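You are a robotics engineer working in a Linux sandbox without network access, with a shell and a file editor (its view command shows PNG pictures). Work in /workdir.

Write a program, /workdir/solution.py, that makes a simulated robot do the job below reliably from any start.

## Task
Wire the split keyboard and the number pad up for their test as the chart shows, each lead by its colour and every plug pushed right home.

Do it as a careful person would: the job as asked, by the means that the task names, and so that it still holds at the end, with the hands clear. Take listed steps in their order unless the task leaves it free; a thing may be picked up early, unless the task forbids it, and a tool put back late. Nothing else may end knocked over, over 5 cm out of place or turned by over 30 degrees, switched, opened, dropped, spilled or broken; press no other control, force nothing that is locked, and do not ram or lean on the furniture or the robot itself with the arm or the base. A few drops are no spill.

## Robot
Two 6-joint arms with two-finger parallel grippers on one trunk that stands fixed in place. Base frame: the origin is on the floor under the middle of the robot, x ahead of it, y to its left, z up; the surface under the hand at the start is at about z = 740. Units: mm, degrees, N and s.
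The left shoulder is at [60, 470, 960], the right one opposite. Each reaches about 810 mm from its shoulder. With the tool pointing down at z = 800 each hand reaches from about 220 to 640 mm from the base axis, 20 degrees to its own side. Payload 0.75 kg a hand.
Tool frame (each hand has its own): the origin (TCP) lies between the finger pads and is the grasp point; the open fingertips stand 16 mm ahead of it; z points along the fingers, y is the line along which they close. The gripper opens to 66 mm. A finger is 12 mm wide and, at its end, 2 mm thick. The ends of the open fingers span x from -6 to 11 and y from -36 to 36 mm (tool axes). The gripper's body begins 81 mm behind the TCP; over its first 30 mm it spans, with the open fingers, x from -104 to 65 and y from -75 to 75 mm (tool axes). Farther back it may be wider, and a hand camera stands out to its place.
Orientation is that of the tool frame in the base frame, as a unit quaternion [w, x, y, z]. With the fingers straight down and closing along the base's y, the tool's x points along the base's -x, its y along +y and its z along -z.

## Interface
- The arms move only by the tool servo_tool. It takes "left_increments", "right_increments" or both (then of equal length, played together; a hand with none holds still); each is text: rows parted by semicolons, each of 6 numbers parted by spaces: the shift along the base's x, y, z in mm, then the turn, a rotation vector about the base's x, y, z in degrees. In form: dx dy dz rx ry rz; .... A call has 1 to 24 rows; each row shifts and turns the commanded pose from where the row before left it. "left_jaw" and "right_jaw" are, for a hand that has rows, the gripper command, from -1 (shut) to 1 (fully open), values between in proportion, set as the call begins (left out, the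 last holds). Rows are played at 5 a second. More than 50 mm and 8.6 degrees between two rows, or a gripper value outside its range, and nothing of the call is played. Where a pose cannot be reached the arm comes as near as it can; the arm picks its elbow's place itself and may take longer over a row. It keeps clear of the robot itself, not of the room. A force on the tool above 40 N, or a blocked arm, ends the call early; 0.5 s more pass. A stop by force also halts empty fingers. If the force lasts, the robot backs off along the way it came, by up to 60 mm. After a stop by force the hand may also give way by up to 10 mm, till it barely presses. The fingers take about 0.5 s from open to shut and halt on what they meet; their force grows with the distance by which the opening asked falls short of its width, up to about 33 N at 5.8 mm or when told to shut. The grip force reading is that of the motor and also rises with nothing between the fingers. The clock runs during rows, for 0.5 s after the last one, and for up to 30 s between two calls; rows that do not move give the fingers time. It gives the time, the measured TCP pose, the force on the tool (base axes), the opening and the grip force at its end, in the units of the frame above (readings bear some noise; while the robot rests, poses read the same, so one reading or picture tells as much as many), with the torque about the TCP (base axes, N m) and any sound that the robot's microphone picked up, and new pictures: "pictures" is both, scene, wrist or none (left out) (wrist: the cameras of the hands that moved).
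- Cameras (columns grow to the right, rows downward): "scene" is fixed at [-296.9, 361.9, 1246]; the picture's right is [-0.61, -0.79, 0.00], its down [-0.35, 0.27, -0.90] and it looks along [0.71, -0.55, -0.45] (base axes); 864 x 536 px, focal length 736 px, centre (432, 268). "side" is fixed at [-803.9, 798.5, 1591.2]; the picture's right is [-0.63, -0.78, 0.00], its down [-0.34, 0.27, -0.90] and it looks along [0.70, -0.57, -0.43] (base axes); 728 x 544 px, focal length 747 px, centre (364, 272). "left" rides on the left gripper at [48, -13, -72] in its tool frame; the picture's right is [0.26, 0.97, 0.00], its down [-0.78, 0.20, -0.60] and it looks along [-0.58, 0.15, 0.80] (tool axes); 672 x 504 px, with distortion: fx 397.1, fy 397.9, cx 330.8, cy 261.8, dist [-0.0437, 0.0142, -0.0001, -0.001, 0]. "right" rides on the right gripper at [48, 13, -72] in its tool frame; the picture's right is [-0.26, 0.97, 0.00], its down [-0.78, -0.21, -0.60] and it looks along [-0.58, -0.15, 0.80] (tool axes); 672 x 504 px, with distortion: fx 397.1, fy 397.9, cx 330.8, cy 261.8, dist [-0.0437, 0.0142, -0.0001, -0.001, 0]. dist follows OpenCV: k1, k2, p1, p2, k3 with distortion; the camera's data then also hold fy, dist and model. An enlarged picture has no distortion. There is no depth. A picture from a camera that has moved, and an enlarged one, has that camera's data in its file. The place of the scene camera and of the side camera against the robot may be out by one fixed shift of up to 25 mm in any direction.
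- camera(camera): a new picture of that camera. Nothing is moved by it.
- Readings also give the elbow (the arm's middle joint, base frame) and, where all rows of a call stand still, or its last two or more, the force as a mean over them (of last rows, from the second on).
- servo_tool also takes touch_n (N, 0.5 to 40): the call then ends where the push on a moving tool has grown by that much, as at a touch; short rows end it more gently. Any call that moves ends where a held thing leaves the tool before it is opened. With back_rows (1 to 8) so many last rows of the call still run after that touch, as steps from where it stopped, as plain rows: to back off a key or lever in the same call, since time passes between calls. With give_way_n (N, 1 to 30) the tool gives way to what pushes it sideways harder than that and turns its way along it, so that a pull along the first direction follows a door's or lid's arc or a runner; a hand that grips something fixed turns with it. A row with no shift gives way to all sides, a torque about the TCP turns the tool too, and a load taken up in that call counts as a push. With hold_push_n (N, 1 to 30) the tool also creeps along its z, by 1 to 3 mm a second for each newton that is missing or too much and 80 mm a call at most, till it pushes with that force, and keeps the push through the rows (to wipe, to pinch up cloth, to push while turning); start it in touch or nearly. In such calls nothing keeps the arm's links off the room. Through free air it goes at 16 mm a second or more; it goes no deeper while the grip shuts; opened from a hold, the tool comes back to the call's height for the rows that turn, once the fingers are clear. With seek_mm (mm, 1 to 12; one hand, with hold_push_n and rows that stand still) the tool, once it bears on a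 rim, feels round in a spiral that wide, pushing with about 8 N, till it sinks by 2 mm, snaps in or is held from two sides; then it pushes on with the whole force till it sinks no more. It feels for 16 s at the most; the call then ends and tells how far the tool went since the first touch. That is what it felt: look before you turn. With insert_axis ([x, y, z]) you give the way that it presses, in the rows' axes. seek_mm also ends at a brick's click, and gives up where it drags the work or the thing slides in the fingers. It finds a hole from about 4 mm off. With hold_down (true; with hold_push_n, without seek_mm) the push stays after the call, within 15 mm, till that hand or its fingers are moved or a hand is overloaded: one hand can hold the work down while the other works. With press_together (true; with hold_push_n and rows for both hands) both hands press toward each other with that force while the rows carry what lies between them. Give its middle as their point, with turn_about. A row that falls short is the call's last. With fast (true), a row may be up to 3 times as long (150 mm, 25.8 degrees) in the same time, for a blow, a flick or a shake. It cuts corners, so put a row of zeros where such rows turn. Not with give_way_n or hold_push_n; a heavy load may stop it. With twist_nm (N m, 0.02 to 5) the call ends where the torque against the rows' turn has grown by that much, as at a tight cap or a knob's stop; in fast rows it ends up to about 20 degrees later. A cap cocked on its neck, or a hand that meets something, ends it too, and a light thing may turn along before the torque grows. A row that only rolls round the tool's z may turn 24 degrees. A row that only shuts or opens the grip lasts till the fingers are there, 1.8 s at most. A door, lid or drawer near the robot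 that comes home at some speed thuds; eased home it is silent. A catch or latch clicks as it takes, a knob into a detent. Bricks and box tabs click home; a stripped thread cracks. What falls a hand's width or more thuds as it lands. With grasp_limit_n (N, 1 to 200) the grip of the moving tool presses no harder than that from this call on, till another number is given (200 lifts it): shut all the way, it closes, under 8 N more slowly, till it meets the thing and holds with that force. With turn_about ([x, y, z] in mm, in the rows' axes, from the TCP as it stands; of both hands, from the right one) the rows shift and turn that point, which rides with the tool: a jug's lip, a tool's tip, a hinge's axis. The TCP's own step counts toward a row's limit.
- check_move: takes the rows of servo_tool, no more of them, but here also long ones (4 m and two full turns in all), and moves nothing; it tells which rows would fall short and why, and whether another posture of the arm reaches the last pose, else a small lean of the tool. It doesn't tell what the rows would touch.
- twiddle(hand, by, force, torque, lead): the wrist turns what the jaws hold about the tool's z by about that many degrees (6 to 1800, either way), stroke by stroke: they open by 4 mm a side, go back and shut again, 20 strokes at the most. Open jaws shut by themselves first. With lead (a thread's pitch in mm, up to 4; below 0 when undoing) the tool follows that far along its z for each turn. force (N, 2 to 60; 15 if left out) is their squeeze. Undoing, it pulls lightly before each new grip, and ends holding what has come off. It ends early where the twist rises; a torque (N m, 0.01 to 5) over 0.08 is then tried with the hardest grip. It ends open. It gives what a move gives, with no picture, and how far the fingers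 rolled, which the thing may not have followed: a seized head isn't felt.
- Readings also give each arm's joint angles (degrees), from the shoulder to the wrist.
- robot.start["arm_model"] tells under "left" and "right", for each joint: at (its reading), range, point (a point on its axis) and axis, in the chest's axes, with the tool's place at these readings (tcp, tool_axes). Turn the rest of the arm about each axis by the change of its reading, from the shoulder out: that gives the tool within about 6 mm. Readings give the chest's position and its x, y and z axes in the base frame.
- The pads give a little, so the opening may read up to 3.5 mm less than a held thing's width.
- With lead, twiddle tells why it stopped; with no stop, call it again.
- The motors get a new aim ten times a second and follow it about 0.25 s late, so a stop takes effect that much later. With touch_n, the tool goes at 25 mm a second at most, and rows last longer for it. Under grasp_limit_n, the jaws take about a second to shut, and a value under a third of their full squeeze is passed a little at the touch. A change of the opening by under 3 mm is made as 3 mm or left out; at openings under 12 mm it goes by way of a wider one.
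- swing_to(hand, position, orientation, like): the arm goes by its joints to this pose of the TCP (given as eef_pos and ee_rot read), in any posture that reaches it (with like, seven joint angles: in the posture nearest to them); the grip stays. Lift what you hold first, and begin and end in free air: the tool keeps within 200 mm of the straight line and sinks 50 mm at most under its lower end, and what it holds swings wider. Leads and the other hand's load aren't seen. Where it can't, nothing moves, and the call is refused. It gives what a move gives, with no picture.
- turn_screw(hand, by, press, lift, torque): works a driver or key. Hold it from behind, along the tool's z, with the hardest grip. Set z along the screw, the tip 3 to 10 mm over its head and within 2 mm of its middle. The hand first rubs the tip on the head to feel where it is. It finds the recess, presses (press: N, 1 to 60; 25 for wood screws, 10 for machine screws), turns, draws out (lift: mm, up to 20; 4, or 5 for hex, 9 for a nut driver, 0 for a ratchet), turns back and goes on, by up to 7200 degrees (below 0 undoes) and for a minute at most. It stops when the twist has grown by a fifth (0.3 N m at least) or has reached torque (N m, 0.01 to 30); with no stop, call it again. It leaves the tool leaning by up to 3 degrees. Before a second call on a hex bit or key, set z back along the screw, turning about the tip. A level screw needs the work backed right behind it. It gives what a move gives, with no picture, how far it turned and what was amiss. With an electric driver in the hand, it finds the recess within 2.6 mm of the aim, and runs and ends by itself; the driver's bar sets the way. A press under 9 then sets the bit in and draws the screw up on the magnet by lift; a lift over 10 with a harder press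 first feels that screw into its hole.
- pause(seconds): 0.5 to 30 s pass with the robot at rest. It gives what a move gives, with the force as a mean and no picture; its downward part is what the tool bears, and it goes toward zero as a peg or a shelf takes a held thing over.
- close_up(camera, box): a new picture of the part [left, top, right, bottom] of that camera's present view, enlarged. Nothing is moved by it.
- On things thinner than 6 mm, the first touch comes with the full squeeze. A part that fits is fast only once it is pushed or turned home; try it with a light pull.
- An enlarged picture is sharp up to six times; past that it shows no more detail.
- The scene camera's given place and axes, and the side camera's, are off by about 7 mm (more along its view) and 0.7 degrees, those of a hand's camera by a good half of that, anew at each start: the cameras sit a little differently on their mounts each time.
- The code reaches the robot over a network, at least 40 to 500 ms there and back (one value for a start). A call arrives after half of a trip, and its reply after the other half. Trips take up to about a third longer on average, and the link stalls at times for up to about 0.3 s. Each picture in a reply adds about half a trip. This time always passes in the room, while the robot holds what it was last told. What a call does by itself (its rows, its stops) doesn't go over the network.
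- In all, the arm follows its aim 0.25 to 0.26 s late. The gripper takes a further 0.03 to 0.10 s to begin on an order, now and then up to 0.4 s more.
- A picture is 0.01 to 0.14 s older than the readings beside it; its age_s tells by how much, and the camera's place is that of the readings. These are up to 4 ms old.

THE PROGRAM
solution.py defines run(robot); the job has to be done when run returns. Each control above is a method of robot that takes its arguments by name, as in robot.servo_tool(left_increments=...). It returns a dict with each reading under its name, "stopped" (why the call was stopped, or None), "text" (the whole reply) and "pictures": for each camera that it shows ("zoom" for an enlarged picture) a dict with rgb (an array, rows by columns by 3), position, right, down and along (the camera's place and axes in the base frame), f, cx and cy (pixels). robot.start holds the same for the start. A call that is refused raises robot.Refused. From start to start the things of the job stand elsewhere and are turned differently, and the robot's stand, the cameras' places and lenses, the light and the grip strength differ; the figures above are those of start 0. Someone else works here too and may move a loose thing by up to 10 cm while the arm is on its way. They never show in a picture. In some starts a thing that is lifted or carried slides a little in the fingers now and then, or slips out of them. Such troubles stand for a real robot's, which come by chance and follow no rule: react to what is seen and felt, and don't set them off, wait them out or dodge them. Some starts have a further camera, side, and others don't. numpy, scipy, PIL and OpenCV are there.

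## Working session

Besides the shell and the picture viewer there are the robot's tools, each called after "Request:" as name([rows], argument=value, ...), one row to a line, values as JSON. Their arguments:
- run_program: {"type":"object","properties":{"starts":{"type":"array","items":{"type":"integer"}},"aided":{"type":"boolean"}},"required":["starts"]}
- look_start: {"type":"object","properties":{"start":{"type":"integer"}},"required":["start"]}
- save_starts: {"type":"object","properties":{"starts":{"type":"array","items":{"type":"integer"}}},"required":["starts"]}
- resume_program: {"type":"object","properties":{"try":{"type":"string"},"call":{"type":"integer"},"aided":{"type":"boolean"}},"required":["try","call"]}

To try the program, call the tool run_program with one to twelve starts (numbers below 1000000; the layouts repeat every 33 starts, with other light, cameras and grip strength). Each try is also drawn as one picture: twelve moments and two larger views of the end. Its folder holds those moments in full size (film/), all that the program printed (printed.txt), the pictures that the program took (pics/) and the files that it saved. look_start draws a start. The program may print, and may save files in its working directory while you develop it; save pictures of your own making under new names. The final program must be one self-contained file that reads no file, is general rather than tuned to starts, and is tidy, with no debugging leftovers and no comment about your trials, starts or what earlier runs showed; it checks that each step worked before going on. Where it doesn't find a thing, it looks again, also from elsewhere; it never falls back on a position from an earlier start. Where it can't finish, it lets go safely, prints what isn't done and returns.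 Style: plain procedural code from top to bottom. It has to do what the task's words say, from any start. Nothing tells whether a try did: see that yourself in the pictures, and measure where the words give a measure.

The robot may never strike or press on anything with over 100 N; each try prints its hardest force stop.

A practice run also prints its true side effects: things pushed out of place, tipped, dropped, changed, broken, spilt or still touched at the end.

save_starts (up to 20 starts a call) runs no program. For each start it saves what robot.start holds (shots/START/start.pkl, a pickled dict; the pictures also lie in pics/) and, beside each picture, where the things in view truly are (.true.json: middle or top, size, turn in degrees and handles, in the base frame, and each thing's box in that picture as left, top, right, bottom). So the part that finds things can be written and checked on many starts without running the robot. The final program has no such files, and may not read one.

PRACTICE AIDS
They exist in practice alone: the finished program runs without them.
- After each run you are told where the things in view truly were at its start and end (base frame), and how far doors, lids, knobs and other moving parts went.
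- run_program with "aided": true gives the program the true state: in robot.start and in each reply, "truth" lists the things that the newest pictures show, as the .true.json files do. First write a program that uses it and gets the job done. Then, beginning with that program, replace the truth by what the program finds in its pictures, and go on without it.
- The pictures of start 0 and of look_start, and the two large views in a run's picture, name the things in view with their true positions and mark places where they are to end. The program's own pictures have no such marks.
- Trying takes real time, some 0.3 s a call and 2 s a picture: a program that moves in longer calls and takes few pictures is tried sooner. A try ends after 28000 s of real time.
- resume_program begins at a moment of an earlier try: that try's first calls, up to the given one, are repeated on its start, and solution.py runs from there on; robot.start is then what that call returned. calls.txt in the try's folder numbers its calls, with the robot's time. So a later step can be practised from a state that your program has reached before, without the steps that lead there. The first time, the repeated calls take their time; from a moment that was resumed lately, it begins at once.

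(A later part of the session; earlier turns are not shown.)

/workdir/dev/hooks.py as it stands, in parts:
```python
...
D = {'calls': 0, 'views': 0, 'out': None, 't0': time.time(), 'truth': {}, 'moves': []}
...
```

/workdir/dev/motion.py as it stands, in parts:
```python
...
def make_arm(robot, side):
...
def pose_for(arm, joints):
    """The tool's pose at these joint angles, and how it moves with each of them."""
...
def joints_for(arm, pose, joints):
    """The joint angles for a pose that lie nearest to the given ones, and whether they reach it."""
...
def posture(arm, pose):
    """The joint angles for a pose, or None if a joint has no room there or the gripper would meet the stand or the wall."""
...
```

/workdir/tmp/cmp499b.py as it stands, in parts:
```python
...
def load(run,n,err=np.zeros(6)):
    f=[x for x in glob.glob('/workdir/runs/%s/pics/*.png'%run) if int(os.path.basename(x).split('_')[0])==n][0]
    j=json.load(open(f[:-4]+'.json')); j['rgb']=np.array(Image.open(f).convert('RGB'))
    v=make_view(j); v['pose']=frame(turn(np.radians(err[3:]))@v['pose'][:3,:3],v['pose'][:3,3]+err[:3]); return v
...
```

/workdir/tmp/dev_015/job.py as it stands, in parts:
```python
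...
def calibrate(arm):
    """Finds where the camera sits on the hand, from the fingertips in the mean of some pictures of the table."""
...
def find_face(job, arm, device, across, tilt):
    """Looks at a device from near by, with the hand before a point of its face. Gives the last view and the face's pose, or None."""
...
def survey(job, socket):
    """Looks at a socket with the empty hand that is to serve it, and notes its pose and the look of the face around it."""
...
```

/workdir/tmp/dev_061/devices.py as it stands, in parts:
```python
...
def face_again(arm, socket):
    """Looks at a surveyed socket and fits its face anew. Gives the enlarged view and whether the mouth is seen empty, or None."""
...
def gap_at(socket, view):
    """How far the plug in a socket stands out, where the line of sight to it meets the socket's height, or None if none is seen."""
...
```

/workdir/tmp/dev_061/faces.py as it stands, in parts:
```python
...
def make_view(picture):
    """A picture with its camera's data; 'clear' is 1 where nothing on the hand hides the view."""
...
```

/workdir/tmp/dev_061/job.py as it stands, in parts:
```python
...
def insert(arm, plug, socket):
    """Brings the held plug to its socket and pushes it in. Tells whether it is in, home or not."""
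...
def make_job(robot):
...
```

```bash
cd /workdir; ls runs/061_start499/pics/*.png | sed 's/.*\///' | sort -n | awk -F_ '$1<95' | tr '\n' ' '; echo; cat dev/fingers.py; sed -n 120,186p dev/faces.py
```

```text
000_left.png 000_right.png 000_scene.png 000_side.png 002_left.png 004_left.png 007_right.png 009_right.png 013_right.png 016_right.png 020_left.png 032_left.png 033_zoom.png 036_left.png 046_left.png 047_zoom.png 051_right.png 052_zoom.png 055_right.png 065_right.png 066_zoom.png 069_right.png 070_zoom.png 073_right.png 074_zoom.png 077_right.png 078_zoom.png 081_right.png 082_zoom.png 085_right.png 086_zoom.png 088_right.png 089_zoom.png 092_right.png 
from plugs import *  # DEV

# ---------------------------------------------------------------- the fingers, in the tool frame

TOE, HEEL = np.array([-2.1, 0, 15.7]), np.array([7.6, 0, 16])  # the corners of a fingertip, far from the camera and near it
PINCH = np.array([2.75, 0, 11.5])  # where the axis of a held plug passes between the fingertips
FINGER = np.array([TOE, HEEL, (-2.1, 2.1, 15.7), (7.6, 2.1, 16), (-9, 1.9, -4), (11.9, 10.2, -4), (-9, 10, -4),
                   (-19.5, 4.8, -34), (-19.5, 23, -34), (16, 3.4, -24), (16.2, 18.3, -24),
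                   (-28, 7, -58), (-28, 36, -58), (20, 7, -50), (22, 36, -58)])  # y counts from its pad
KNUCKLE = np.array([(22.5, 5.8, -43), (12.5, 5.3, -56), (22.5, 30, -43), (12.5, 30, -56)])  # it stands out toward the camera


def both_fingers(points, width):
    return [(points + (0, width / 2, 0)) * (1, side, 1) for side in (1, -1)]


def past_fingers(view, hand, width):
    """The view, less what the fingers of a hand at this pose hide."""
    return hiding(view, [place(hand, part) for part in both_fingers(FINGER, width) + both_fingers(KNUCKLE, width)], 0.4)


def fit_mount(view, width):
    """The camera's true place on the hand, from the outline of the fingertips in a view given in the tool frame, and a quality."""
    near, far = both_fingers(FINGER[[[4, 0], [0, 1], [3, 5]]], width)
    lines = np.vstack([near, far[:, ::-1]])
    points = (lines[:, :1] + np.diff(lines, axis=1) * np.linspace(0.1, 0.9, 12)[:, None]).reshape(-1, 3)
    along = np.diff(pixels(view, lines), axis=1)[:, 0]
    outs = np.repeat(along[:, ::-1] * [1, -1] / norm(along, axis=1)[:, None], 12, 0)
    local = place(inverse(view['pose']), points)
    shifts = np.mgrid[-11:11.1:0.8, -11:11.1:0.8, -18:18.1:2].reshape(3, -1).T
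    spots = pixels(view, place(view['pose'], local + shifts[:, None]))
    light = np.log(view['soft'].mean(2) + 8)
    contrast = np.clip(sample(light, spots + 3 * outs) - sample(light, spots - 3 * outs), -0.2, 0.2).mean(1)
    step = np.r_[shifts[contrast.argmax()], 0, 0, 0]

    def seen(step):
        return pixels(view, place(view['pose'] @ nudge(step), local))

    def misses(step):
        return (((seen(step) - edges) * outs).sum(1) * sharp * 4 / reach)[:, None]

    for reach in (6, 4, 3):
        edges, sharp, _ = find_edges(view, 'black', seen(step), outs, np.zeros(len(outs), bool), reach)
        step = solve(misses, step, np.r_[4, 4, 6, np.radians([0.3] * 3)], 2)
    return view['pose'] @ inverse(nudge(step)), np.mean(sharp * (abs(misses(step)[:, 0]) < 1))
# A face's frame: origin in its middle, level with the sockets; x into the device, z up.
# Sockets: kind and place across. Words: place across and down, width, height. Screws and plate: half their width.

MOUTHS = {'small jack': (4.7, 4.7), 'large jack': (7.6, 7.6), 'power': (6.7, 6.7),
          'narrow usb': (9.6, 3.7), 'wide usb': (13.2, 5.7)}
FACES = {
    'right half': {'sockets': {'LINK': ('small jack', 35)}, 'screws': 55,
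                   'words': [('LINK', 20.05, -0.22, 13.8, 4.5)]},
    'left half': {'sockets': {'LINK': ('small jack', -35), 'USB': ('narrow usb', 35)}, 'screws': 55,
                  'words': [('LINK', -19.7, -0.22, 13.8, 4.5), ('USB', 20.1, -0.22, 13.6, 4.6)]},
    'number pad': {'sockets': {'USB': ('narrow usb', 10)}, 'screws': 41,
                   'words': [('USB', -5.15, -0.22, 13.6, 4.6)]},
    'tester': {'sockets': {'PAD': ('wide usb', -72), 'KEYS': ('wide usb', -24),
                           'MIC': ('large jack', 24), 'POWER': ('power', 72)}, 'plate': 96,
               'words': [('PAD', -71.8, -15.3, 21.4, 7.6), ('KEYS', -23.9, -15.3, 28.7, 7.8),
                         ('MIC', 23.9, -15.3, 19.1, 7.8), ('POWER', 71.9, -15.2, 32.2, 6.2),
                         ('KEY', -50.4, 25, 23.9, 8.3), ('MATRIX', -12, 25, 44.9, 8.3), ('TESTER', 38.5, 25, 48, 8.3)]},
    'microphone': {'sockets': {'OUT': ('large jack', 0)}, 'plate': 28.05,
                   'words': [('OUT', 0.05, -15.3, 23, 7.8), ('MICROPHONE', -0.2, 25.05, 49.9, 5.4)]},
    'supply': {'sockets': {'OUT': ('power', 0)}, 'plate': 31,
               'words': [('OUT', 0.05, -15.3, 23, 7.8), ('SUPPLY', -8, 25.2, 37.5, 6.8)]},
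}
FINE = 6.0  # pixels a millimetre, in pictures of a face


def on_face(across, down, depth=0.0):
    return np.array([depth, -across, -down], float)


def face_marks(device):
    """What there is to know a face by: for each mark its name, its centre, its look and how exactly it can be placed."""
    face, marks = FACES[device], []

    def add(name, centre, ink, error):
        look = -cv2.GaussianBlur(ink.astype(np.float32), (0, 0), 0.25 * FINE)
        marks.append({'name': name, 'centre': centre, 'look': look, 'error': error})

    def canvas(width, height):
        return np.meshgrid(*[np.arange(-int(size * FINE / 2), int(size * FINE / 2) + 1) / FINE for size in (width, height)])

    def soft(inside):
        return np.clip(inside * FINE + 0.5, 0, 1)

    def oval(width, height, margin):
        u, v = canvas(width + 2 * margin, height + 2 * margin)
        return soft((1 - np.hypot(2 * u / width, 2 * v / height)) * height / 2)

    for text, across, down, width, height in face['words']:
        sheet = Image.new('L', (90 * len(text), 130))
        ImageDraw.Draw(sheet).text((10, 10), text, 255, ImageFont.load_default(80), stroke_width=2)
        size = (int(width * FINE / 2) * 2 + 1, int(height * FINE / 2) * 2 + 1)
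        ink = np.array(sheet.crop(sheet.getbbox()).resize(size, Image.BOX)) / 255
        add('word', on_face(across, down), np.pad(ink, int(1.5 * FINE)), 0.2)
    for kind, across in face['sockets'].values():
        width, height = MOUTHS[kind]
        u, v = canvas(width + 4, height + 4)
        slot = soft(width / 2 - abs(u)) * soft(height / 2 - abs(v))
        add('mouth', on_face(across, 0), slot if 'usb' in kind else oval(width, height, 2), 0.06)
    if 'screws' in face:
        for side in (-1, 1):
            add('screw', on_face(side * face['screws'], -11.65, 5), oval(4.5, 3.5, 1.3), 0.15)
    else:
        u, v = canvas(8, 8)
        for side, (level, end) in itertools.product((-1, 1), ((-24.1, -1), (33.65, 1))):
            add('corner', on_face(side * (face['plate'] - 2), level), 1 - soft(2 - side * u) * soft(2 - end * v), 0.1)
    return marks
```

```bash
cd /workdir; cat > tmp/emul499.py <<'E'
import sys; sys.path.insert(0,'/workdir/dev')
import os; os.chdir('/tmp')
from job import *
import json,glob,pickle,motion,devices
from PIL import Image
import hooks
D['out']=sys.stdout
motion.trace_view=lambda *a:None
name='061_start499'
def pic(n):
    f=[x for x in glob.glob('/workdir/runs/%s/pics/*.png'%name) if int(os.path.basename(x).split('_')[0])==n][0]
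    j=json.load(open(f[:-4]+'.json')); j['rgb']=np.array(Image.open(f).convert('RGB')); return j
class R:
    start=pickle.load(open('/workdir/shots/499/start.pkl','rb'))
    queue=[]
    def camera(s,camera): return {'pictures':{camera:pic(s.queue.pop(0))}}
    def close_up(s,camera,box): return {'pictures':{'zoom':pic(s.queue.pop(0))}}
robot=R(); arm=make_arm(robot,'right')
def fly(arm,target,opening=None):
    read=make_view(pic(robot.queue[0]))['pose']@inverse(arm['stated mount'])
    j=posture(arm,target); j=arm['joints'] if j is None else j
    arm['read']=read; arm['joints']=joints_for(arm,read,j)[0]+arm['offsets']; arm['pose']=pose_for(arm,arm['joints'])[0]
devices.fly=fly; devices.take_arm=lambda job,side: arm
robot.queue=[7,9]; calibrate(arm)
job=make_job(robot); job['arms']['right']=arm
job['places']={'tester':np.array([520,-277,780.]),'left half':np.array([520,20,781.]),'number pad':np.array([520,-102,780.]),'microphone':np.array([520,-444,780.]),'supply':np.array([520,-544,780.])}
robot.queue=[16]; find_face(job,arm,'tester',0,20)
S={(s['device'],s['label']):s for s in job['sockets']}
sock=S['left half','USB']
devices.serving=lambda job,p,leans=0:('right',30,0)
robot.queue=[51,52]; survey(job,sock)
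print([(p['name'],p['centre'],p['error']) for p in sock['patches']])
devices.serving=lambda job,p,leans=0:('right',20,0)
for key,q in ((('number pad','USB'),[65,66]),(('tester','PAD'),[69,70]),(('tester','KEYS'),[73,74]),(('tester','MIC'),[77,78]),(('tester','POWER'),[81,82]),(('microphone','OUT'),[85,86]),(('supply','OUT'),[88,89])):
    robot.queue=q; survey(job,S[key])
for z in (575,787,966,1166,1366,1513,1667,1687,1708,1728,2288):
    robot.queue=[z,z+1]
    try: view,empty=face_again(arm,sock)
    except Exception as e: print(z,e); continue
    print(z,empty,None if empty else gap_at(sock,view),' '.join('%s%s'%(m[0][0],m[2].round(1)) for m in D['misses']))
E
python tmp/emul499.py 2>&1 | cut -c1-250
```

```text
mount right [-0.49  0.49 -2.34 -0.1   0.01 -0.36] 0.99
offsets right [-0.   -0.01 -0.02  0.69 -0.21  0.37]
survey tester [ 520.83 -277.38  780.66   -0.07   -0.25   -0.05] 0.93
offsets right [-0.02 -0.01 -0.01  0.77 -0.19  0.29]
survey left half [517.42  20.26 781.83  -0.24  -0.26   1.37] 0.95
socket left half USB right 30 0 [517.6   20.31 781.82  -0.36   0.03   1.43] 7 w0.3 w0.2 m0.0 m0.1 s0.2 s0.3 
[('word', array([ 0.  , 15.53,  0.22]), 0.1), ('word', array([  0.  , -16.02,   0.22]), 0.1), ('word', array([  0.  , -24.18,   0.22]), 0.1), ('mouth', array([ 0., 35.,  0.]), 0.06), ('mouth', array([  0., -35.,   0.]), 0.06), ('screw', array([ 5.  ,
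offsets right [-0.03 -0.   -0.    0.73 -0.18  0.32]
survey number pad [ 520.7  -102.49  780.3     0.32   -0.46    0.22] 0.91
socket number pad USB right 20 0 [ 520.74 -102.36  780.43    0.15   -0.24    0.09] 5 w0.1 m0.0 s0.1 s0.1 
offsets right [-0.03 -0.   -0.    0.74 -0.19  0.28]
survey tester [ 520.06 -277.56  780.34    0.04   -0.15    0.05] 0.92
socket tester PAD right 20 0 [ 520.1  -277.5   780.48    0.06    0.08    0.01] 42 w0.2 w0.3 w0.1 w0.2 w0.4 w0.3 w0.2 m0.1 m0.0 m0.4 m0.6 c0.3 c0.1 c0.2 c0.7 
offsets right [-0.03  0.    0.    0.74 -0.2   0.28]
survey tester [ 520.56 -277.42  780.45   -0.02   -0.15    0.03] 0.92
socket tester KEYS right 20 0 [ 520.63 -277.41  780.6    -0.01    0.01    0.05] 42 w0.1 w0.3 w0.3 w0.1 w0.3 w0.2 w0.2 m0.0 m0.0 m0.1 m0.6 c0.2 c0.2 c0.1 c0.2 
offsets right [-0.03  0.    0.    0.75 -0.2   0.28]
survey tester [ 520.76 -277.63  780.05   -0.02   -0.24   -0.  ] 0.92
socket tester MIC right 20 0 [ 520.92 -277.58  780.14   -0.12   -0.06   -0.02] 42 w0.1 w0.4 w0.3 w0.3 w0.3 w0.1 w0.2 m0.3 m0.0 m0.0 m0.1 c0.3 c0.2 c0.1 
offsets right [-0.02  0.01  0.01  0.8  -0.22  0.26]
survey tester [ 520.73 -277.65  779.68   -0.05   -0.01    0.09] 0.92
socket tester POWER right 20 0 [ 520.82 -277.57  779.68   -0.15    0.17    0.08] 39 w0.4 w0.4 w0.2 w0.3 w0.1 w0.3 m0.1 m0.0 m0.1 c0.3 c0.0 
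offsets right [-0.02  0.02  0.03  0.85 -0.24  0.23]
survey microphone [ 521.05 -444.45  779.67   -0.09    0.06    0.19] 0.95
socket microphone OUT right 20 0 [ 521.22 -444.42  779.81    0.01    0.23    0.29] 17 w0.0 w0.1 m0.2 c0.1 c0.0 c0.1 c0.0 
offsets right [-0.    0.05  0.09  0.86 -0.28  0.28]
survey supply [ 521.15 -544.61  779.46    0.05    0.2     0.19] 0.96
socket supply OUT right 20 0 [ 521.23 -544.59  779.62    0.09    0.31    0.26] 15 w0.0 w0.2 m0.2 c0.1 c0.1 c0.1 c0.0 
again left half USB [-0.58  0.17 -1.41 -0.05 -0.02  0.02] 7 7 
575 True None w[-0.  0.] w[ 0. -0.] w[ 0. -0.] m[-0. -0.] m[0. 0.] s[0. 0.] s[ 0. -0.]
again left half USB [ 0.09  0.08 -0.26 -0.09  0.01 -0.16] 7 7 
787 True None w[-0. -0.] w[ 0. -0.] w[ 0. -0.] m[-0.  0.] m[0. 0.] s[0. 0.] s[ 0. -0.]
again left half USB [ 0.14  0.23  0.07  0.12 -0.01 -0.21] 7 7 
966 True None w[-0.  0.] w[0. 0.] w[0. 0.] m[-0. -0.] m[0. 0.] s[0. 0.] s[-0. -0.]
again left half USB [ 0.21  0.54  0.14 -0.1   0.06 -0.33] 7 7 
1166 True None w[-0.  0.] w[ 0. -0.] w[ 0. -0.] m[-0. -0.] m[-0.  0.] s[0. 0.] s[ 0. -0.]
again left half USB [ 0.47  1.11  0.19  0.04  0.01 -0.48] 7 7 
1366 True None w[-0.  0.] w[ 0. -0.] w[ 0. -0.] m[-0. -0.] m[0. 0.] s[0. 0.] s[ 0. -0.]
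again left half USB [ 0.9   1.4  -0.2  -0.02 -0.02 -0.97] 6 7 
1513 True None w[-0.  0.] w[ 0. -0.] w[ 0. -0.] m[-0.  0.] s[0. 0.] s[ 0. -0.]
again left half USB [ 0.2  -0.44 -0.02  0.02 -0.04  0.19] 5 7 
gap narrow usb [ 1.77 -0.56 -1.   -0.49  1.01  0.23] 0.83 [(0.82, array([ 1.5, -0.5, -0.8])), (0.83, array([ 1.7, -0.6, -0.9])), (0.83, array([ 1.8, -0.6, -1. ]))]
1667 False -0.6263403816278317 w[-0. -0.] w[-0. -0.] w[0. 0.] s[0. 0.] s[ 0. -0.]
again left half USB [-1.84  1.18  0.21  0.03  0.04 -0.53] 5 7 
gap narrow usb [ 0.73  0.01 -0.67 -0.14 -3.85  0.29] 0.85 [(0.83, array([ 0.1,  0. , -0.2])), (0.85, array([ 0.7,  0. , -0.7])), (0.84, array([ 1. , -0. , -0.8]))]
1687 False -0.010966835163091715 w[-0.  0.] w[-0. -0.] w[0. 0.] s[0. 0.] s[ 0. -0.]
again left half USB [ 1.41 -1.5  -0.15  0.03  0.03  0.77] 5 7 
gap narrow usb [ 1.26 -0.03 -0.57  1.13  0.02  0.21] 0.82 [(0.81, array([ 1. ,  0. , -0.3])), (0.81, array([ 1.2, -0. , -0.5])), (0.82, array([ 1.3, -0. , -0.6]))]
1708 False -0.585215938475979 w[-0.  0.] w[-0.  0.] w[0. 0.] s[ 0. -0.] s[-0. -0.]
again left half USB [ 0.24  0.61  0.12 -0.1  -0.04 -0.42] 5 7 
gap narrow usb [ 1.72 -0.34 -1.06 -0.87 -0.39  1.79] 0.82 [(0.82, array([ 1.3, -0.3, -0.7])), (0.82, array([ 1.6, -0.3, -1. ])), (0.82, array([ 1.7, -0.3, -1.1]))]
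1728 False -0.5050024129576962 w[-0. -0.] w[-0. -0.] w[ 0. -0.] s[0. 0.] s[ 0. -0.]
again left half USB [ 0.37 -2.68 -0.3   0.08 -0.04  0.22] 5 7 
gap narrow usb [ 1.51 -0.15 -0.78 -0.88  0.03  0.53] 0.86 [(0.86, array([ 1.3, -0.1, -0.6])), (0.86, array([ 1.5, -0.2, -0.7])), (0.86, array([ 1.5, -0.2, -0.8]))]
2288 False -0.606584213545215 w[-0. -0.] w[-0. -0.] w[ 0. -0.] s[0. 0.] s[0. 0.]
```

```bash
cd /workdir; grep -n "look_square\|\['offsets'\]\|'patches'\|\['limit'\]\|\['home'\]\|\['across'\] *=\|\['kind'\] *=\|\['kind'\], .* = " tmp/solution_061.py; sed -n 1,224p dev/table.py
```

```text
584:    arm['joints'] = joints_for(arm, arm['read'], np.radians(reply[side + '_joint angles'])[JOINTS])[0] + arm['offsets']
691:    return drifted(pose_for(arm, joints - arm['offsets'] + sag + way * arm['slack'] / 2)[0], arm['drift'])
697:    aim = joints_for(arm, drifted(arm['aim'], -arm['drift']), arm['joints'])[0] + arm['offsets']
771:def look_square(arm, far):
773:    view, joints = look(arm), arm['joints'] - arm['offsets']
776:    arm['offsets'] = fit_offsets(arm)
777:    arm['joints'], arm['least bend'] = joints + arm['offsets'], LEAST_BEND + max(0, arm['offsets'][4])
871:            view = look_square(arm, guess[0, 3] + 100)
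925:    if 'patches' not in socket or shows_mouth(socket, found):
926:        socket['patches'] = face_patches(views, face, marks)
934:    start = vote(views[1], expected, socket['patches'], (15, 15), 3)[0]
935:    face, found, shown = fit_face(views, start, socket['patches'], (4, 1.5, 1), 0.7, np.r_[8, 5, 5, np.radians([0.7, 0.5, 2])], expected)
1460:        face, found, shown = fit_face(views, socket['face'], socket['patches'], (6, 3, 1.5, 1), 0.7,
1581:        if left['kind'] == right['kind'] and pointing[0] < pointing[1]:
1604:        socket['filled'] = socket['home'] = socket['home'] and not empty
1606:        socket.update(filled=True, out=out, home=socket['home'] and out < socket['limit'], limit=min(socket['limit'], out + 0.35))
1625:        if plug['kind'] == socket['kind'] and not missed and grip['squeeze'] < 14 and can_take(job, socket['side'], plug['kind'], plug['pose'], grip):
1631:            if plug['kind'] == socket['kind']:
1640:        if not check_socket(job, socket) or socket['home'] or attempt == 4:
1642:        socket['limit'] = 0.7 if socket['filled'] else 0.15
1644:            socket['home'] = push_again(job['arms'][socket['side']], socket)
1649:        socket['filled'], socket['home'] = insert(arm, plug, socket), arm['snapped']
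1712:        if not socket['home']:
from devices import *  # DEV

# ---------------------------------------------------------------- finding the plugs on the table

STANDS = list(itertools.product((-10, -24, 0), (460, 300, 120, -60, -240)))  # for overviews: the hand's tilt, its y from the tester's
# Trials in fitting a plug, the likeliest first: how it stands, its roll, the doubt of that and the doubt of its height.
FLAT_TRIALS = (('', 0, 3, 10), ('', -35, 15, 10), ('', 35, 15, 10), (ON_EDGE, 0, 15, 10))
ROUND_TRIALS = (('', 0, 3, 10), ('', 0, 3, 0.5))


def bench(job):
    """The corners of the table before the devices."""
    return job['places']['tester'][:2] + BENCH


def middle_of(pose):
    return place(pose, MIDDLE)


def row_line(job, y):
    """How far ahead the devices' faces stand at this place along the row."""
    return np.min([np.where(abs(y - middle) < 76, x, job['places']['tester'][0]) for x, middle, _ in job['places'].values()], 0)


def is_low(job, y):
    """Whether the keyboards on their tray stand at this place along the row, or else the taller boxes."""
    return y > job['places']['tester'][1] + 115


def filled_at(job):
    """Where along the row plugs are in."""
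    return np.array([mouth_of(socket)[1, 3] for socket in job['sockets'] if socket['filled']])


def mate_of(job, socket):
    return next(other for other in job['sockets'] if other['colour'] == socket['colour'] and other is not socket)


def spots_near(job, view, socket, point, radius):
    """Where plugs of a socket's colour seem to lie within a radius of a point: (score, pose), the best first."""
    low, high = np.int32(np.clip(point[:2] + np.outer((-1, 1), (1, 1)) * (radius + 60), *(bench(job) + [(-50, 0), (70, 50)])))
    spots = spot_plugs(view, socket['kind'], socket['colour'], low, high)
    if 'usb' in socket['kind']:
        spots += [(0.8 * score, pose) for score, pose in spot_plugs(view, socket['kind'] + ON_EDGE, socket['colour'], low, high) if score > 0.45]
    return sorted((spot for spot in spots if norm(middle_of(spot[1])[:2] - point[:2]) < radius), key=lambda spot: -spot[0])


def best_fit(view, colour, kinds, guesses):
    """The plug that the view bears out best, of these kinds and near one of these poses, or None."""
    fits = []
    for kind, guess in itertools.product(sorted(kinds), guesses):
        for rank, (stance, roll, roll_doubt, height_doubt) in enumerate(FLAT_TRIALS if 'usb' in kind else ROUND_TRIALS):
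            start = guess @ frame(turn([np.radians(roll - roll_of(guess)), 0, 0]))
            pose, quality = fit_plug(view, kind + stance, colour, start, np.r_[10, 10, height_doubt, np.radians([roll_doubt, 3, 10])])
            if colour == 'black':  # its rim shines, so it looks smaller and farther than it is; a shadow has no bright pin
                sight, lines = view['pose'][:3, 3] - middle_of(pose), np.linspace([(2, 0, 0), (-4, 0, 0)], [(8, 0, 0), (-20, 0, 0)], 9)
                pose = moved(pose, 0.026 * (not rank) * sight)
                pin, body = sample(view['grey'], pixels(view, place(pose, lines))).mean(0)
                if sight @ pose[:3, 0] > -0.6 * norm(sight):
                    quality *= np.interp((pin + 10) / (body + 10), (1.1, 1.5), (0.5, 1))
            height = middle_of(pose)[2] - BODIES[kind + stance][1] / 2 - TABLE
            quality -= 0.08 * bool(rank) + np.interp(height, (-20, -5, 9, 30), (0.6, 0, 0, 0.4))
            if abs(roll_of(pose)) < 47:
                fits.append((quality, {'colour': colour, 'kind': kind + stance, 'pose': pose}))
    quality, plug = max(fits, key=lambda fit: fit[0], default=(0, None))
    if plug: jot(view, 'plug', quality=quality, **plug)  # DEV
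    if plug: say('   fit', colour, plug['kind'], middle_of(plug['pose']), heading(plug['pose']), 'roll', roll_of(plug['pose']), quality, sorted([round(float(f[0]), 2) for f in fits])[::-1][1:5])  # DEV
    return plug if quality > 0.48 else None


def poses_near(pose, unsure):
    """A plug's pose both ways round and, if it is unsure, also shifted and turned a little."""
    steps = [(0, 0, 0)] + list(itertools.product((-9, 0, 9), (-3.5, 3.5), (-8, 8))) * int(unsure)
    return [pose @ frame(turn([0, 0, np.radians(yaw + about)]), MIDDLE + (along, across, 0)) @ frame(origin=-MIDDLE)
            for along, across, yaw in steps for about in (0, 180)]


def over(job, point, side):
    """Takes a hand, if it can the one of this side, to where its camera looks down on a point of the table. Gives its arm, or None."""
    x, y = np.clip(point[:2], bench(job)[0] + (0, 100), (row_line(job, point[1]) - 45, np.inf))
    poses = [backed(hand_pose((max(x, 225), y, 885), yaw, tilt), back, 0)
             for tilt, back in ((-15, 5), (0, 15), (15, 45), (30, 90)) for yaw in (0, 45, -45)]
    if not can_reach(job['arms'][side], poses[3]):
        side = 'left' if y > 0 else 'right'
    for pose in poses:
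        if can_reach(job['arms'][side], pose):
            fly(take_arm(job, side), pose, OPEN)
            return job['arms'][side]
    return None


def look_down_on(job, socket, point, radius):
    """Looks from above for a socket's plug near a point. Gives the plug, with the clutter around it, or None."""
    arm, mate = over(job, point, socket['side']), mate_of(job, socket)
    if arm is None:
        return None
    view, kinds = look(arm), {socket['kind'], socket['kind'] if mate['filled'] else mate['kind']}
    spots = spots_near(job, view, socket, point, radius)
    say('down on', socket['colour'], point, radius, [(round(float(s), 2), np.int32(middle_of(p)[:2] - point[:2])) for s, p in spots])  # DEV
    for score, guess in spots[:3]:
        middle = middle_of(guess)
        if mate['filled'] and norm(middle[:2] - mouth_of(mate)[:2, 3]) < 75 and abs((heading(guess) + 90) % 180 - 90) < 20:
            continue
        if len(kinds) == 1 and not mate['filled'] and mate['plug'] and norm(middle - middle_of(mate['plug']['pose'])) < 45:
            continue
        if norm(middle[:2] - point[:2]) > 55:
            socket['hints'].append((1 + score, middle, 50))
            continue
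        near = look(arm, middle, 2.5)
        plug = best_fit(near, socket['colour'], kinds, poses_near(guess, score < 0.6))
        if plug and len(kinds) > 1:  # give the lead's other plug the same start
            plug = best_fit(near, socket['colour'], kinds, [guess, plug['pose']])
        if plug and plug['kind'].startswith(socket['kind']):
            return {**plug, 'clutter': clutter_around(plug, [near, view]), 'cover': cover_on(near, plug['kind'], plug['pose'])}
    return None


def overview(job, sockets, tilt, y):
    """Looks at a part of the table from high up, and notes for these sockets where their plugs may lie."""
    centre = job['places']['tester'] + (-200, y, 0)
    arm = take_arm(job, 'left' if centre[1] > 0 else 'right')
    fly(arm, hand_pose((max(centre[0], 230), centre[1], 1000), 0, tilt), OPEN)
    view = look(arm)
    for socket in sockets:
        outward = np.sign(mouth_of(socket)[1, 3] - mouth_of(mate_of(job, socket))[1, 3])
        for score, pose in spots_near(job, view, socket, centre + (80, 0, 0), 260)[:4]:
            beyond = outward * (pose[1, 3] - mouth_of(socket)[1, 3])
            socket['hints'].append((score + np.clip(beyond + 90, -200, 0) / 400, middle_of(pose), 55))
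            jot(view, 'points', points=[middle_of(pose)])  # DEV
    say('overview', tilt, y, [[(round(float(h[0]), 2), *np.int32(h[1][:2])) for h in s['hints']] for s in sockets][:1])  # DEV


def find_plug(job, socket):
    """Looks for a socket's free plug: where it was last seen, and then all over the table. Gives the plug, or None."""
    last, socket['plug'] = socket['plug'], None
    expected = (last['pose'] if last else mouth_of(socket))[1, 3] - job['places']['tester'][1]
    stands = sorted(STANDS, key=lambda stand: abs(stand[1] - expected) + 8 * abs(stand[0] + 10))
    hints, tried = socket['hints'], []
    if last:
        hints.append((2, middle_of(last['pose']), 130))
    while not socket['plug'] and len(tried) < 12 and (hints or stands):
        hints.sort(key=lambda hint: hint[0])
        if stands and (not hints or hints[-1][0] < 0.3 + 0.02 * len(stands)):
            overview(job, [socket], *stands.pop(0))
            continue
        _, point, radius = hints.pop()
        if all(norm(point - other) > 25 for other in tried):
            tried.append(point)
            socket['plug'] = look_down_on(job, socket, point, radius)
    hints.clear()
    return socket['plug']


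# ---------------------------------------------------------------- taking plugs up and laying them down
# A grip: how far behind its shoulder a plug is held, the hand's tilt, its lean to the side, whether it is turned
# about, and the room between the plug and each open finger.

HOLD = 17.0  # how far behind its shoulder a plug is best held


def clutter_points(plug):
    return place(level_frame(plug['pose']), np.c_[plug['clutter'], np.zeros(len(plug['clutter']))])


def make_grip(plug, behind, tilt, lean=0, turned=0):
    """A grip whose open fingers keep inside the clutter around the plug; 'squeeze' tells how tight that is."""
    width = BODIES[plug['kind']][0] if behind < BODY + 5 else CORD + 1
    along, across = plug['clutter'].T
    gaps = [sign * across[(abs(along + behind) < 7) & (sign * across > width / 2 + 3 * (behind > BODY))] - width / 2 for sign in (1, -1)]
    gaps = np.array([np.sort(np.r_[each, np.full(9, 99)])[8] for each in gaps])
    left, right = np.clip(gaps - 2, 3, 6.5 if abs(lean) < 20 else 4)
    return {'behind': behind, 'tilt': tilt, 'lean': lean, 'turned': turned, 'width': width,
            'opening': width + left + right, 'aside': (left - right) / 2,
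            'squeeze': np.clip(9 - gaps, 0, 6).sum() + 16 * is_covered(plug['cover'], behind * (gaps.min() > 3))}


def backed(hand, back, up):
    """The hand drawn back and up, square to the line along which its fingers close."""
    ahead = np.cross(hand[:3, 1], (0, 0, 1))
    return moved(hand, (up * np.cross(ahead, hand[:3, 1]) - back * ahead) / norm(ahead))


def grasp_pose(kind, pose, grip):
    """The hand's pose for a grip on a plug that lies at this pose, with the open fingertips just down on the table."""
    askew = np.degrees(np.arcsin(pose[2, :2])) * (1, 'usb' in kind)  # its cord may hold it tipped or rolled
    pitch, roll = np.clip(askew, (-18, -24), (18, 24)) * (abs(askew) > 6) * (grip['behind'] < BODY) * np.cos(np.radians(grip['turned']))
    hand = hand_pose((0, 0, 0), heading(pose) + grip['turned'], grip['tilt'] + pitch, grip['lean'] + roll)
    hand = moved(hand, place(level_frame(pose), (-grip['behind'], grip['aside'], 0)) - place(hand, PINCH))
    lowest = place(hand, np.vstack(both_fingers(FINGER[:4], grip['opening'])))[:, 2].min()
    return backed(hand, 0, middle_of(pose)[2] - BODIES[kind][1] / 2 - abs(askew[1]) / 12 - lowest)


def meets_microphone(job, hand):
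    capsule = place(inverse(hand), job['places']['microphone'] + CAPSULE)
    return (abs(capsule - (-20, 0, -160)) < (95, 85, 95)).all(1).any()


def can_take(job, side, kind, pose, grip):
    """Whether a hand can come down on a plug with this grip, clear of the table, the devices and the plugs that are in."""
    hand = grasp_pose(kind, pose, grip)
    x, y, z = place(hand, np.vstack(both_fingers(FINGER, grip['opening']) + [GRIPPER, CAMERA])).T
    room = row_line(job, y) - x - 5
    room -= 42 * ((abs(y[:, None] - filled_at(job)) < 24).any(1) & (z > TABLE + 15))
    return (room[z < TABLE + np.where(is_low(job, y), 62, 88)].min() > 0 and place(hand, GRIPPER)[:, 2].min() > TABLE + 15
            and not meets_microphone(job, hand)
            and all(can_reach(job['arms'][side], backed(hand, *way)) for way in ((0, 0), (15, 32), (0, 70))))


def look_close(job, arm, socket, hand):
    """Looks at a socket's plug from a pose of the hand just over it and fits it anew. Tells whether it still lies there."""
    plug = socket['plug']
    fly(arm, hand, 45)
    view = look(arm, middle_of(plug['pose']), 1.6)
    guesses = [moved(plug['pose'], middle_of(pose) - middle_of(plug['pose']))
               for _, pose in spots_near(job, view, socket, middle_of(plug['pose']), 35)[:2]]
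    for farther in (0, -0.06, 0.06):
        seen = best_fit(view, plug['colour'], {socket['kind']},
                        [moved(pose, farther * (middle_of(pose) - view['pose'][:3, 3])) for pose in guesses + [plug['pose']]])
        if seen:
            plug.update(seen)
            return True
    return False
```

```bash
cd /workdir; python - <<'E'
s=open('tmp/emul499.py').read()
s=s.replace("""    def close_up(s,camera,box): return {'pictures':{'zoom':pic(s.queue.pop(0))}}""","""    def close_up(s,camera,box):
        n=s.queue.pop(0); p=pic(n); z=p['f']/397.1
        print('   BOX',n,box[:2],round(330.8-p['cx']/z,1),round(261.8-p['cy']/z,1),'pos',arm['pose'][:3,3])
        return {'pictures':{'zoom':p}}""")
s=s.replace("for z in (575,787,966,1166,1366,1513,1667,1687,1708,1728,2288):","for z in (575,787,966,1166,1366,1513,1667,1687,1708,1728,1760,1781,1801,2227,2247,2268,2288):")
open('tmp/emul499.py','w').write(s)
E
python tmp/emul499.py 2>&1 | grep "BOX\|^[0-9]" | cut -c1-120; sed -n 1596,1656p tmp/solution_061.py
```

```text
   BOX 52 [197, 39] 195.1 34.9 pos [457.14 -15.32 858.14]
   BOX 66 [196, 31] 194.0 26.7 pos [ 471.98 -113.81  873.16]
   BOX 70 [192, 38] 190.0 33.5 pos [ 470.35 -204.43  871.3 ]
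   BOX 74 [193, 39] 191.0 35.0 pos [ 469.69 -252.45  871.74]
   BOX 78 [189, 38] 186.9 34.0 pos [ 470.84 -299.06  870.74]
   BOX 82 [197, 33] 195.1 28.4 pos [ 471.96 -351.41  871.11]
   BOX 86 [198, 40] 196.0 36.3 pos [ 467.92 -445.61  871.65]
   BOX 89 [194, 30] 192.0 25.6 pos [ 475.66 -544.99  869.72]
   BOX 575 [193, 30] 197.1 31.8 pos [460.89 -14.76 860.44]
575 True None w[-0.  0.] w[ 0. -0.] w[ 0. -0.] m[-0. -0.] m[0. 0.] s[0. 0.] s[ 0. -0.]
   BOX 787 [197, 28] 200.2 32.8 pos [464.34 -16.07 857.66]
787 True None w[-0. -0.] w[ 0. -0.] w[ 0. -0.] m[-0.  0.] m[0. 0.] s[0. 0.] s[ 0. -0.]
   BOX 966 [186, 36] 190.1 40.1 pos [462.81 -12.24 855.61]
966 True None w[-0.  0.] w[0. 0.] w[0. 0.] m[-0. -0.] m[0. 0.] s[0. 0.] s[-0. -0.]
   BOX 1166 [192, 26] 197.1 31.8 pos [464.43 -14.8  858.38]
1166 True None w[-0.  0.] w[ 0. -0.] w[ 0. -0.] m[-0. -0.] m[-0.  0.] s[0. 0.] s[ 0. -0.]
   BOX 1366 [188, 24] 194.9 30.1 pos [467.99 -12.5  858.41]
1366 True None w[-0.  0.] w[ 0. -0.] w[ 0. -0.] m[-0. -0.] m[0. 0.] s[0. 0.] s[ 0. -0.]
   BOX 1513 [178, 33] 179.7 32.6 pos [460.53  -7.03 859.02]
1513 True None w[-0.  0.] w[ 0. -0.] w[ 0. -0.] m[-0.  0.] s[0. 0.] s[ 0. -0.]
   BOX 1667 [182, 27] 183.8 29.9 pos [458.75  -7.59 864.08]
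1667 False -0.6263403816278317 w[-0. -0.] w[-0. -0.] w[0. 0.] s[0. 0.] s[ 0. -0.]
   BOX 1687 [184, 17] 185.7 19.5 pos [460.99  -9.48 867.53]
1687 False -0.010966835163091715 w[-0.  0.] w[-0. -0.] w[0. 0.] s[0. 0.] s[ 0. -0.]
   BOX 1708 [185, 33] 185.8 34.6 pos [455.44  -6.86 862.61]
1708 False -0.585215938475979 w[-0.  0.] w[-0.  0.] w[0. 0.] s[ 0. -0.] s[-0. -0.]
   BOX 1728 [187, 25] 188.7 27.1 pos [460.8  -10.11 862.26]
1728 False -0.5050024129576962 w[-0. -0.] w[-0. -0.] w[ 0. -0.] s[0. 0.] s[ 0. -0.]
   BOX 1760 [187, 28] 188.9 29.4 pos [458.96  -9.38 862.25]
1760 False -0.5191173225862717 w[-0.  0.] w[-0.  0.] w[0. 0.] s[ 0. -0.] s[-0. -0.]
   BOX 1781 [182, 23] 183.7 24.7 pos [460.86  -8.08 863.34]
1781 False -0.4111636590344313 w[-0.  0.] w[-0.  0.] w[0. 0.] s[ 0. -0.] s[-0. -0.]
   BOX 1801 [186, 25] 187.8 27.8 pos [460.69  -8.76 863.67]
1801 False -0.5853996262795805 w[-0. -0.] w[-0.  0.] w[0. 0.] s[0. 0.] s[ 0. -0.]
   BOX 2227 [190, 24] 186.8 24.7 pos [458.75 -11.52 864.78]
2227 False -0.5195365251931917 w[-0. -0.] w[-0.  0.] w[0. 0.] s[0. 0.] s[ 0. -0.]
   BOX 2247 [186, 24] 187.8 26.7 pos [461.07 -11.77 863.39]
2247 list index out of range
   BOX 2268 [185, 28] 186.9 29.8 pos [459.62 -11.41 862.41]
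2268 False -0.62791626209014 w[-0.  0.] w[-0.  0.] w[ 0. -0.] s[ 0. -0.] s[ 0. -0.]
   BOX 2288 [188, 29] 189.9 30.8 pos [460.06 -12.21 861.76]
2288 False -0.6032335247867936 w[-0. -0.] w[-0. -0.] w[ 0. -0.] s[0. 0.] s[0. 0.]
    seen = face_again(take_arm(job, socket['side']), socket)
    if seen is None and survey(job, socket):
        seen = face_again(job['arms'][socket['side']], socket)
    if seen is None:
        return False
    view, empty = seen
    out = None if empty else gap_at(socket, view)
    if out is None:
        socket['filled'] = socket['home'] = socket['home'] and not empty
    else:
        socket.update(filled=True, out=out, home=socket['home'] and out < socket['limit'], limit=min(socket['limit'], out + 0.35))
    return True


def heard_pop(job):
    """Whether a plug was heard to come out of its socket in this round."""
    return any(arm['popped'] for arm in job['arms'].values())


def fetch(job, socket):
    """Finds a socket's plug, frees it if need be, and takes it up with the hand that serves the socket. Gives the plug, or None."""
    missed, swept = [], []
    if mate_of(job, socket)['draw'] is not None:
        draw_lead(job, mate_of(job, socket))
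    for _ in range(14):
        plug = None if heard_pop(job) else find_plug(job, socket)
        if plug is None:
            return None
        grip = min((make_grip(plug, behind, socket['tilt']) for behind in (HOLD, 13, 21)), key=lambda grip: round(grip['squeeze'] / 3))
        if plug['kind'] == socket['kind'] and not missed and grip['squeeze'] < 14 and can_take(job, socket['side'], plug['kind'], plug['pose'], grip):
            if pick_up(job, socket['side'], socket, grip):
                if socket['draw'] is not None:
                    draw_along(job, job['arms'][socket['side']], socket)
                return plug
            missed.append(grip['behind'])
            if plug['kind'] == socket['kind']:
                continue
        shift_plug(job, socket, free_places(job, socket), missed, swept)
    return None


def plug_in(job, socket):
    """Sees to it that a socket has its plug home. Tells whether anything had to be done."""
    for attempt in range(5):
        if not check_socket(job, socket) or socket['home'] or attempt == 4:
            return attempt > 0
        socket['limit'] = 0.7 if socket['filled'] else 0.15
        if socket['filled']:
            socket['home'] = push_again(job['arms'][socket['side']], socket)
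            continue
        arm, plug = job['arms'][socket['side']], fetch(job, socket)
        if plug is None:
            return True
        socket['filled'], socket['home'] = insert(arm, plug, socket), arm['snapped']
        if socket['filled'] or not holds(arm, plug):
            let_go(arm, plug['grip']['width'])
        else:
            go(arm, backed(arm['pose'], 15, 0), backed(arm['pose'], 40, CARRY - arm['pose'][2, 3]), stride=15)
            put_down(arm, plug, next(free_places(job, socket), plug['pose']))
            if 'screws' in FACES[socket['device']]:
                push_to_rail(job, socket['device'])
```

```bash
cd /workdir; sed -n 55,68p dev/faces.py; sed -n 197,232p dev/faces.py; python - <<'E'
s=open('tmp/emul499.py').read()
s=s[:s.index("for z in (575")]+"""
for key,z in ((('supply','OUT'),146),(('tester','POWER'),233),(('tester','MIC'),278),(('tester','PAD'),390),(('number pad','USB'),432),(('tester','KEYS'),491),(('left half','USB'),575)):
    robot.queue=[z,z+1]; face_again(arm,S[key])
import copy
devices.serving=lambda job,p,leans=0:('right',30,0)
rng=np.random.default_rng(0)
for k in range(25):
    arm['edges']=arm['edges'][:1]
    sock.pop('patches')
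    job['places']['left half']=np.array([520,20,781.])+rng.normal(0,3,3)
    arm['width']=66+rng.normal(0,0.1)
    robot.queue=[51,52]; survey(job,sock)
"""
open('tmp/emul499b.py','w').write(s)
E
python tmp/emul499b.py 2>&1 | grep "BOX\|^socket left\|^again" | cut -c1-150 | tail -n 66
```

```text
def solve(misses, step, doubt, rounds=4):
    """Robust least squares: misses gives rows of errors in units of their noise; step is expected within doubt of zero."""
    for _ in range(rounds):
        now = misses(step)
        slope = np.stack([(misses(step + 1e-3 * unit) - now).ravel() * 1e3 for unit in np.diag(doubt)], 1)
        change = np.zeros(len(step))
        for width in (8, 4, 2):
            left = now + (slope @ change).reshape(now.shape)
            weighted = slope.T * np.repeat(1 / (1 + (left ** 2).sum(1) / width ** 2), now.shape[1])
            change = -np.linalg.solve(weighted @ slope + np.eye(len(step)), weighted @ now.ravel() + step / doubt)
        step = step + change * doubt
    return step



def view_of(views, face, mark):
    """The first of the views that shows the mark, or None."""
    return next((view for view in views
                 if flatten(view, 'clear', face, mark['centre'], half_size_of(mark) // 3, FINE / 3).mean() > 0.9), None)


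def likeness(view, face, mark, reach, density=FINE):
    """How like the mark the picture is, for each shift within reach."""
    half = np.ceil(half_size_of(mark) * density / FINE).astype(int)
    look = cv2.resize(mark['look'], tuple(2 * half + 1), interpolation=cv2.INTER_AREA)
    seen = flatten(view, 'grey', face, mark['centre'], half + np.round(np.array(reach) * density).astype(int), density)
    contrast = cv2.matchTemplate(seen, look - look.mean(), cv2.TM_CCORR) / (look.std() * look.size)
    return cv2.matchTemplate(seen, look, cv2.TM_CCOEFF_NORMED) * np.clip(contrast / 3, 0, 1)


def peak(score):
    """Where a map of scores is highest, counted from its middle, and how high."""
    row, column = np.unravel_index(np.argmax(score), score.shape)
    at = np.array([column, row], float)
    for axis, line in enumerate((score[row], score[:, column])):
        i = int(at[axis])
        if 0 < i < len(line) - 1:
            at[axis] += 0.5 * (line[i - 1] - line[i + 1]) / (line[i - 1] - 2 * line[i] + line[i + 1] - 1e-9)
    return at - np.array(score.shape[::-1]) // 2, score[row, column]


def vote(view, face, marks, reach, density=1.5):
    """The face, slid in its plane to where most of its marks are seen, and how strongly they agree."""
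    slack = np.ones((3, 3))
    total = sum(cv2.dilate(np.clip(likeness(view, face, mark, reach, density) - 0.3, 0, 1) ** 2, slack) * mark['look'].size ** 0.25
                for mark in marks)
    shift, score = peak(cv2.blur(total, slack.shape))
    return face @ frame(origin=on_face(*shift / density)), score


   BOX 86 [198, 40] 196.0 36.3 pos [ 467.92 -445.61  871.65]
   BOX 89 [194, 30] 192.0 25.6 pos [ 475.66 -544.99  869.72]
   BOX 146 [192, 20] 189.8 15.5 pos [ 475.49 -544.55  874.38]
again supply OUT [-0.06  0.16  0.05 -0.02 -0.03 -0.01] 15 15 
   BOX 233 [190, 41] 188.0 37.7 pos [ 470.2  -348.14  870.03]
again tester POWER [-0.47  0.4  -0.43  0.06  0.04 -0.02] 35 36 
   BOX 278 [194, 40] 192.1 35.9 pos [ 469.52 -300.87  870.15]
again tester MIC [-0.69  0.45 -0.74  0.08  0.12 -0.05] 39 41 
   BOX 390 [196, 48] 193.0 36.4 pos [ 466.67 -204.92  869.05]
again tester PAD [-1.05  0.4  -0.72  0.04  0.05  0.  ] 35 42 
   BOX 432 [198, 40] 195.1 34.9 pos [ 470.32 -113.29  870.03]
again number pad USB [-0.63  0.24 -1.13 -0.06  0.19 -0.08] 5 5 
   BOX 491 [200, 41] 197.1 34.8 pos [ 470.26 -255.3   868.86]
again tester KEYS [-0.67  0.5  -1.07  0.06  0.04 -0.06] 34 42 
   BOX 575 [193, 30] 197.1 31.8 pos [460.89 -14.76 860.44]
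again left half USB [-0.58  0.17 -1.41 -0.05 -0.02  0.02] 7 7 
   BOX 52 [197, 39] 195.1 34.9 pos [457.14 -15.32 858.14]
socket left half USB right 30 0 [517.6   20.31 781.82  -0.36   0.03   1.43] 7 w0.3 w0.2 m0.0 m0.1 s0.2 s0.3 
   BOX 52 [197, 39] 195.1 34.9 pos [457.14 -15.32 858.14]
socket left half USB right 30 0 [517.6   20.31 781.82  -0.36   0.03   1.43] 7 w0.3 w0.2 m0.0 m0.1 s0.2 s0.3 
   BOX 52 [197, 39] 195.1 34.9 pos [457.14 -15.32 858.14]
socket left half USB right 30 0 [517.6   20.31 781.82  -0.36   0.03   1.43] 7 w0.3 w0.2 m0.0 m0.1 s0.2 s0.3 
   BOX 52 [197, 39] 195.1 34.9 pos [457.14 -15.32 858.14]
socket left half USB right 30 0 [517.6   20.31 781.82  -0.36   0.03   1.43] 7 w0.3 w0.2 m0.0 m0.1 s0.2 s0.3 
   BOX 52 [197, 39] 195.1 34.9 pos [457.14 -15.32 858.14]
socket left half USB right 30 0 [517.6   20.31 781.82  -0.36   0.03   1.43] 7 w0.3 w0.2 m0.0 m0.1 s0.2 s0.3 
   BOX 52 [197, 39] 195.1 34.9 pos [457.14 -15.32 858.14]
socket left half USB right 30 0 [517.6   20.31 781.82  -0.36   0.03   1.43] 7 w0.3 w0.2 m0.0 m0.1 s0.2 s0.3 
   BOX 52 [197, 39] 195.1 34.9 pos [457.14 -15.32 858.14]
socket left half USB right 30 0 [517.6   20.31 781.82  -0.36   0.03   1.43] 7 w0.3 w0.2 m0.0 m0.1 s0.2 s0.3 
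   BOX 52 [197, 39] 195.1 34.9 pos [457.14 -15.32 858.14]
socket left half USB right 30 0 [517.6   20.31 781.82  -0.36   0.03   1.43] 7 w0.3 w0.2 m0.0 m0.1 s0.2 s0.3 
   BOX 52 [197, 39] 195.1 34.9 pos [457.14 -15.32 858.14]
socket left half USB right 30 0 [517.6   20.31 781.82  -0.36   0.03   1.43] 7 w0.3 w0.2 m0.0 m0.1 s0.2 s0.3 
   BOX 52 [197, 39] 195.1 34.9 pos [457.14 -15.32 858.14]
socket left half USB right 30 0 [517.6   20.31 781.82  -0.36   0.03   1.43] 7 w0.3 w0.2 m0.0 m0.1 s0.2 s0.3 
   BOX 52 [197, 39] 195.1 34.9 pos [457.14 -15.32 858.14]
socket left half USB right 30 0 [517.6   20.31 781.82  -0.36   0.03   1.43] 7 w0.3 w0.2 m0.0 m0.1 s0.2 s0.3 
   BOX 52 [197, 39] 195.1 34.9 pos [457.14 -15.32 858.14]
socket left half USB right 30 0 [517.6   20.31 781.82  -0.36   0.03   1.43] 7 w0.3 w0.2 m0.0 m0.1 s0.2 s0.3 
   BOX 52 [197, 39] 195.1 34.9 pos [457.14 -15.32 858.14]
socket left half USB right 30 0 [517.6   20.31 781.82  -0.36   0.03   1.43] 7 w0.3 w0.2 m0.0 m0.1 s0.2 s0.3 
   BOX 52 [197, 39] 195.1 34.9 pos [457.14 -15.32 858.14]
socket left half USB right 30 0 [517.6   20.31 781.82  -0.36   0.03   1.43] 7 w0.3 w0.2 m0.0 m0.1 s0.2 s0.3 
   BOX 52 [197, 39] 195.1 34.9 pos [457.14 -15.32 858.14]
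socket left half USB right 30 0 [517.6   20.31 781.82  -0.36   0.03   1.43] 7 w0.3 w0.2 m0.0 m0.1 s0.2 s0.3 
   BOX 52 [197, 39] 195.1 34.9 pos [457.14 -15.32 858.14]
socket left half USB right 30 0 [517.6   20.31 781.82  -0.36   0.03   1.43] 7 w0.3 w0.2 m0.0 m0.1 s0.2 s0.3 
   BOX 52 [197, 39] 195.1 34.9 pos [457.14 -15.32 858.14]
socket left half USB right 30 0 [517.6   20.31 781.82  -0.36   0.03   1.43] 7 w0.3 w0.2 m0.0 m0.1 s0.2 s0.3 
   BOX 52 [197, 39] 195.1 34.9 pos [457.14 -15.32 858.14]
socket left half USB right 30 0 [517.6   20.31 781.82  -0.36   0.03   1.43] 7 w0.3 w0.2 m0.0 m0.1 s0.2 s0.3 
   BOX 52 [197, 39] 195.1 34.9 pos [457.14 -15.32 858.14]
socket left half USB right 30 0 [517.6   20.31 781.82  -0.36   0.03   1.43] 7 w0.3 w0.2 m0.0 m0.1 s0.2 s0.3 
   BOX 52 [197, 39] 195.1 34.9 pos [457.14 -15.32 858.14]
socket left half USB right 30 0 [517.6   20.31 781.82  -0.36   0.03   1.43] 7 w0.3 w0.2 m0.0 m0.1 s0.2 s0.3 
   BOX 52 [197, 39] 195.1 34.9 pos [457.14 -15.32 858.14]
socket left half USB right 30 0 [517.6   20.31 781.82  -0.36   0.03   1.43] 7 w0.3 w0.2 m0.0 m0.1 s0.2 s0.3 
   BOX 52 [197, 39] 195.1 34.9 pos [457.14 -15.32 858.14]
socket left half USB right 30 0 [517.6   20.31 781.82  -0.36   0.03   1.43] 7 w0.3 w0.2 m0.0 m0.1 s0.2 s0.3 
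   BOX 52 [197, 39] 195.1 34.9 pos [457.14 -15.32 858.14]
socket left half USB right 30 0 [517.6   20.31 781.82  -0.36   0.03   1.43] 7 w0.3 w0.2 m0.0 m0.1 s0.2 s0.3 
   BOX 52 [197, 39] 195.1 34.9 pos [457.14 -15.32 858.14]
socket left half USB right 30 0 [517.6   20.31 781.82  -0.36   0.03   1.43] 7 w0.3 w0.2 m0.0 m0.1 s0.2 s0.3 
   BOX 52 [197, 39] 195.1 34.9 pos [457.14 -15.32 858.14]
socket left half USB right 30 0 [517.6   20.31 781.82  -0.36   0.03   1.43] 7 w0.3 w0.2 m0.0 m0.1 s0.2 s0.3 
```

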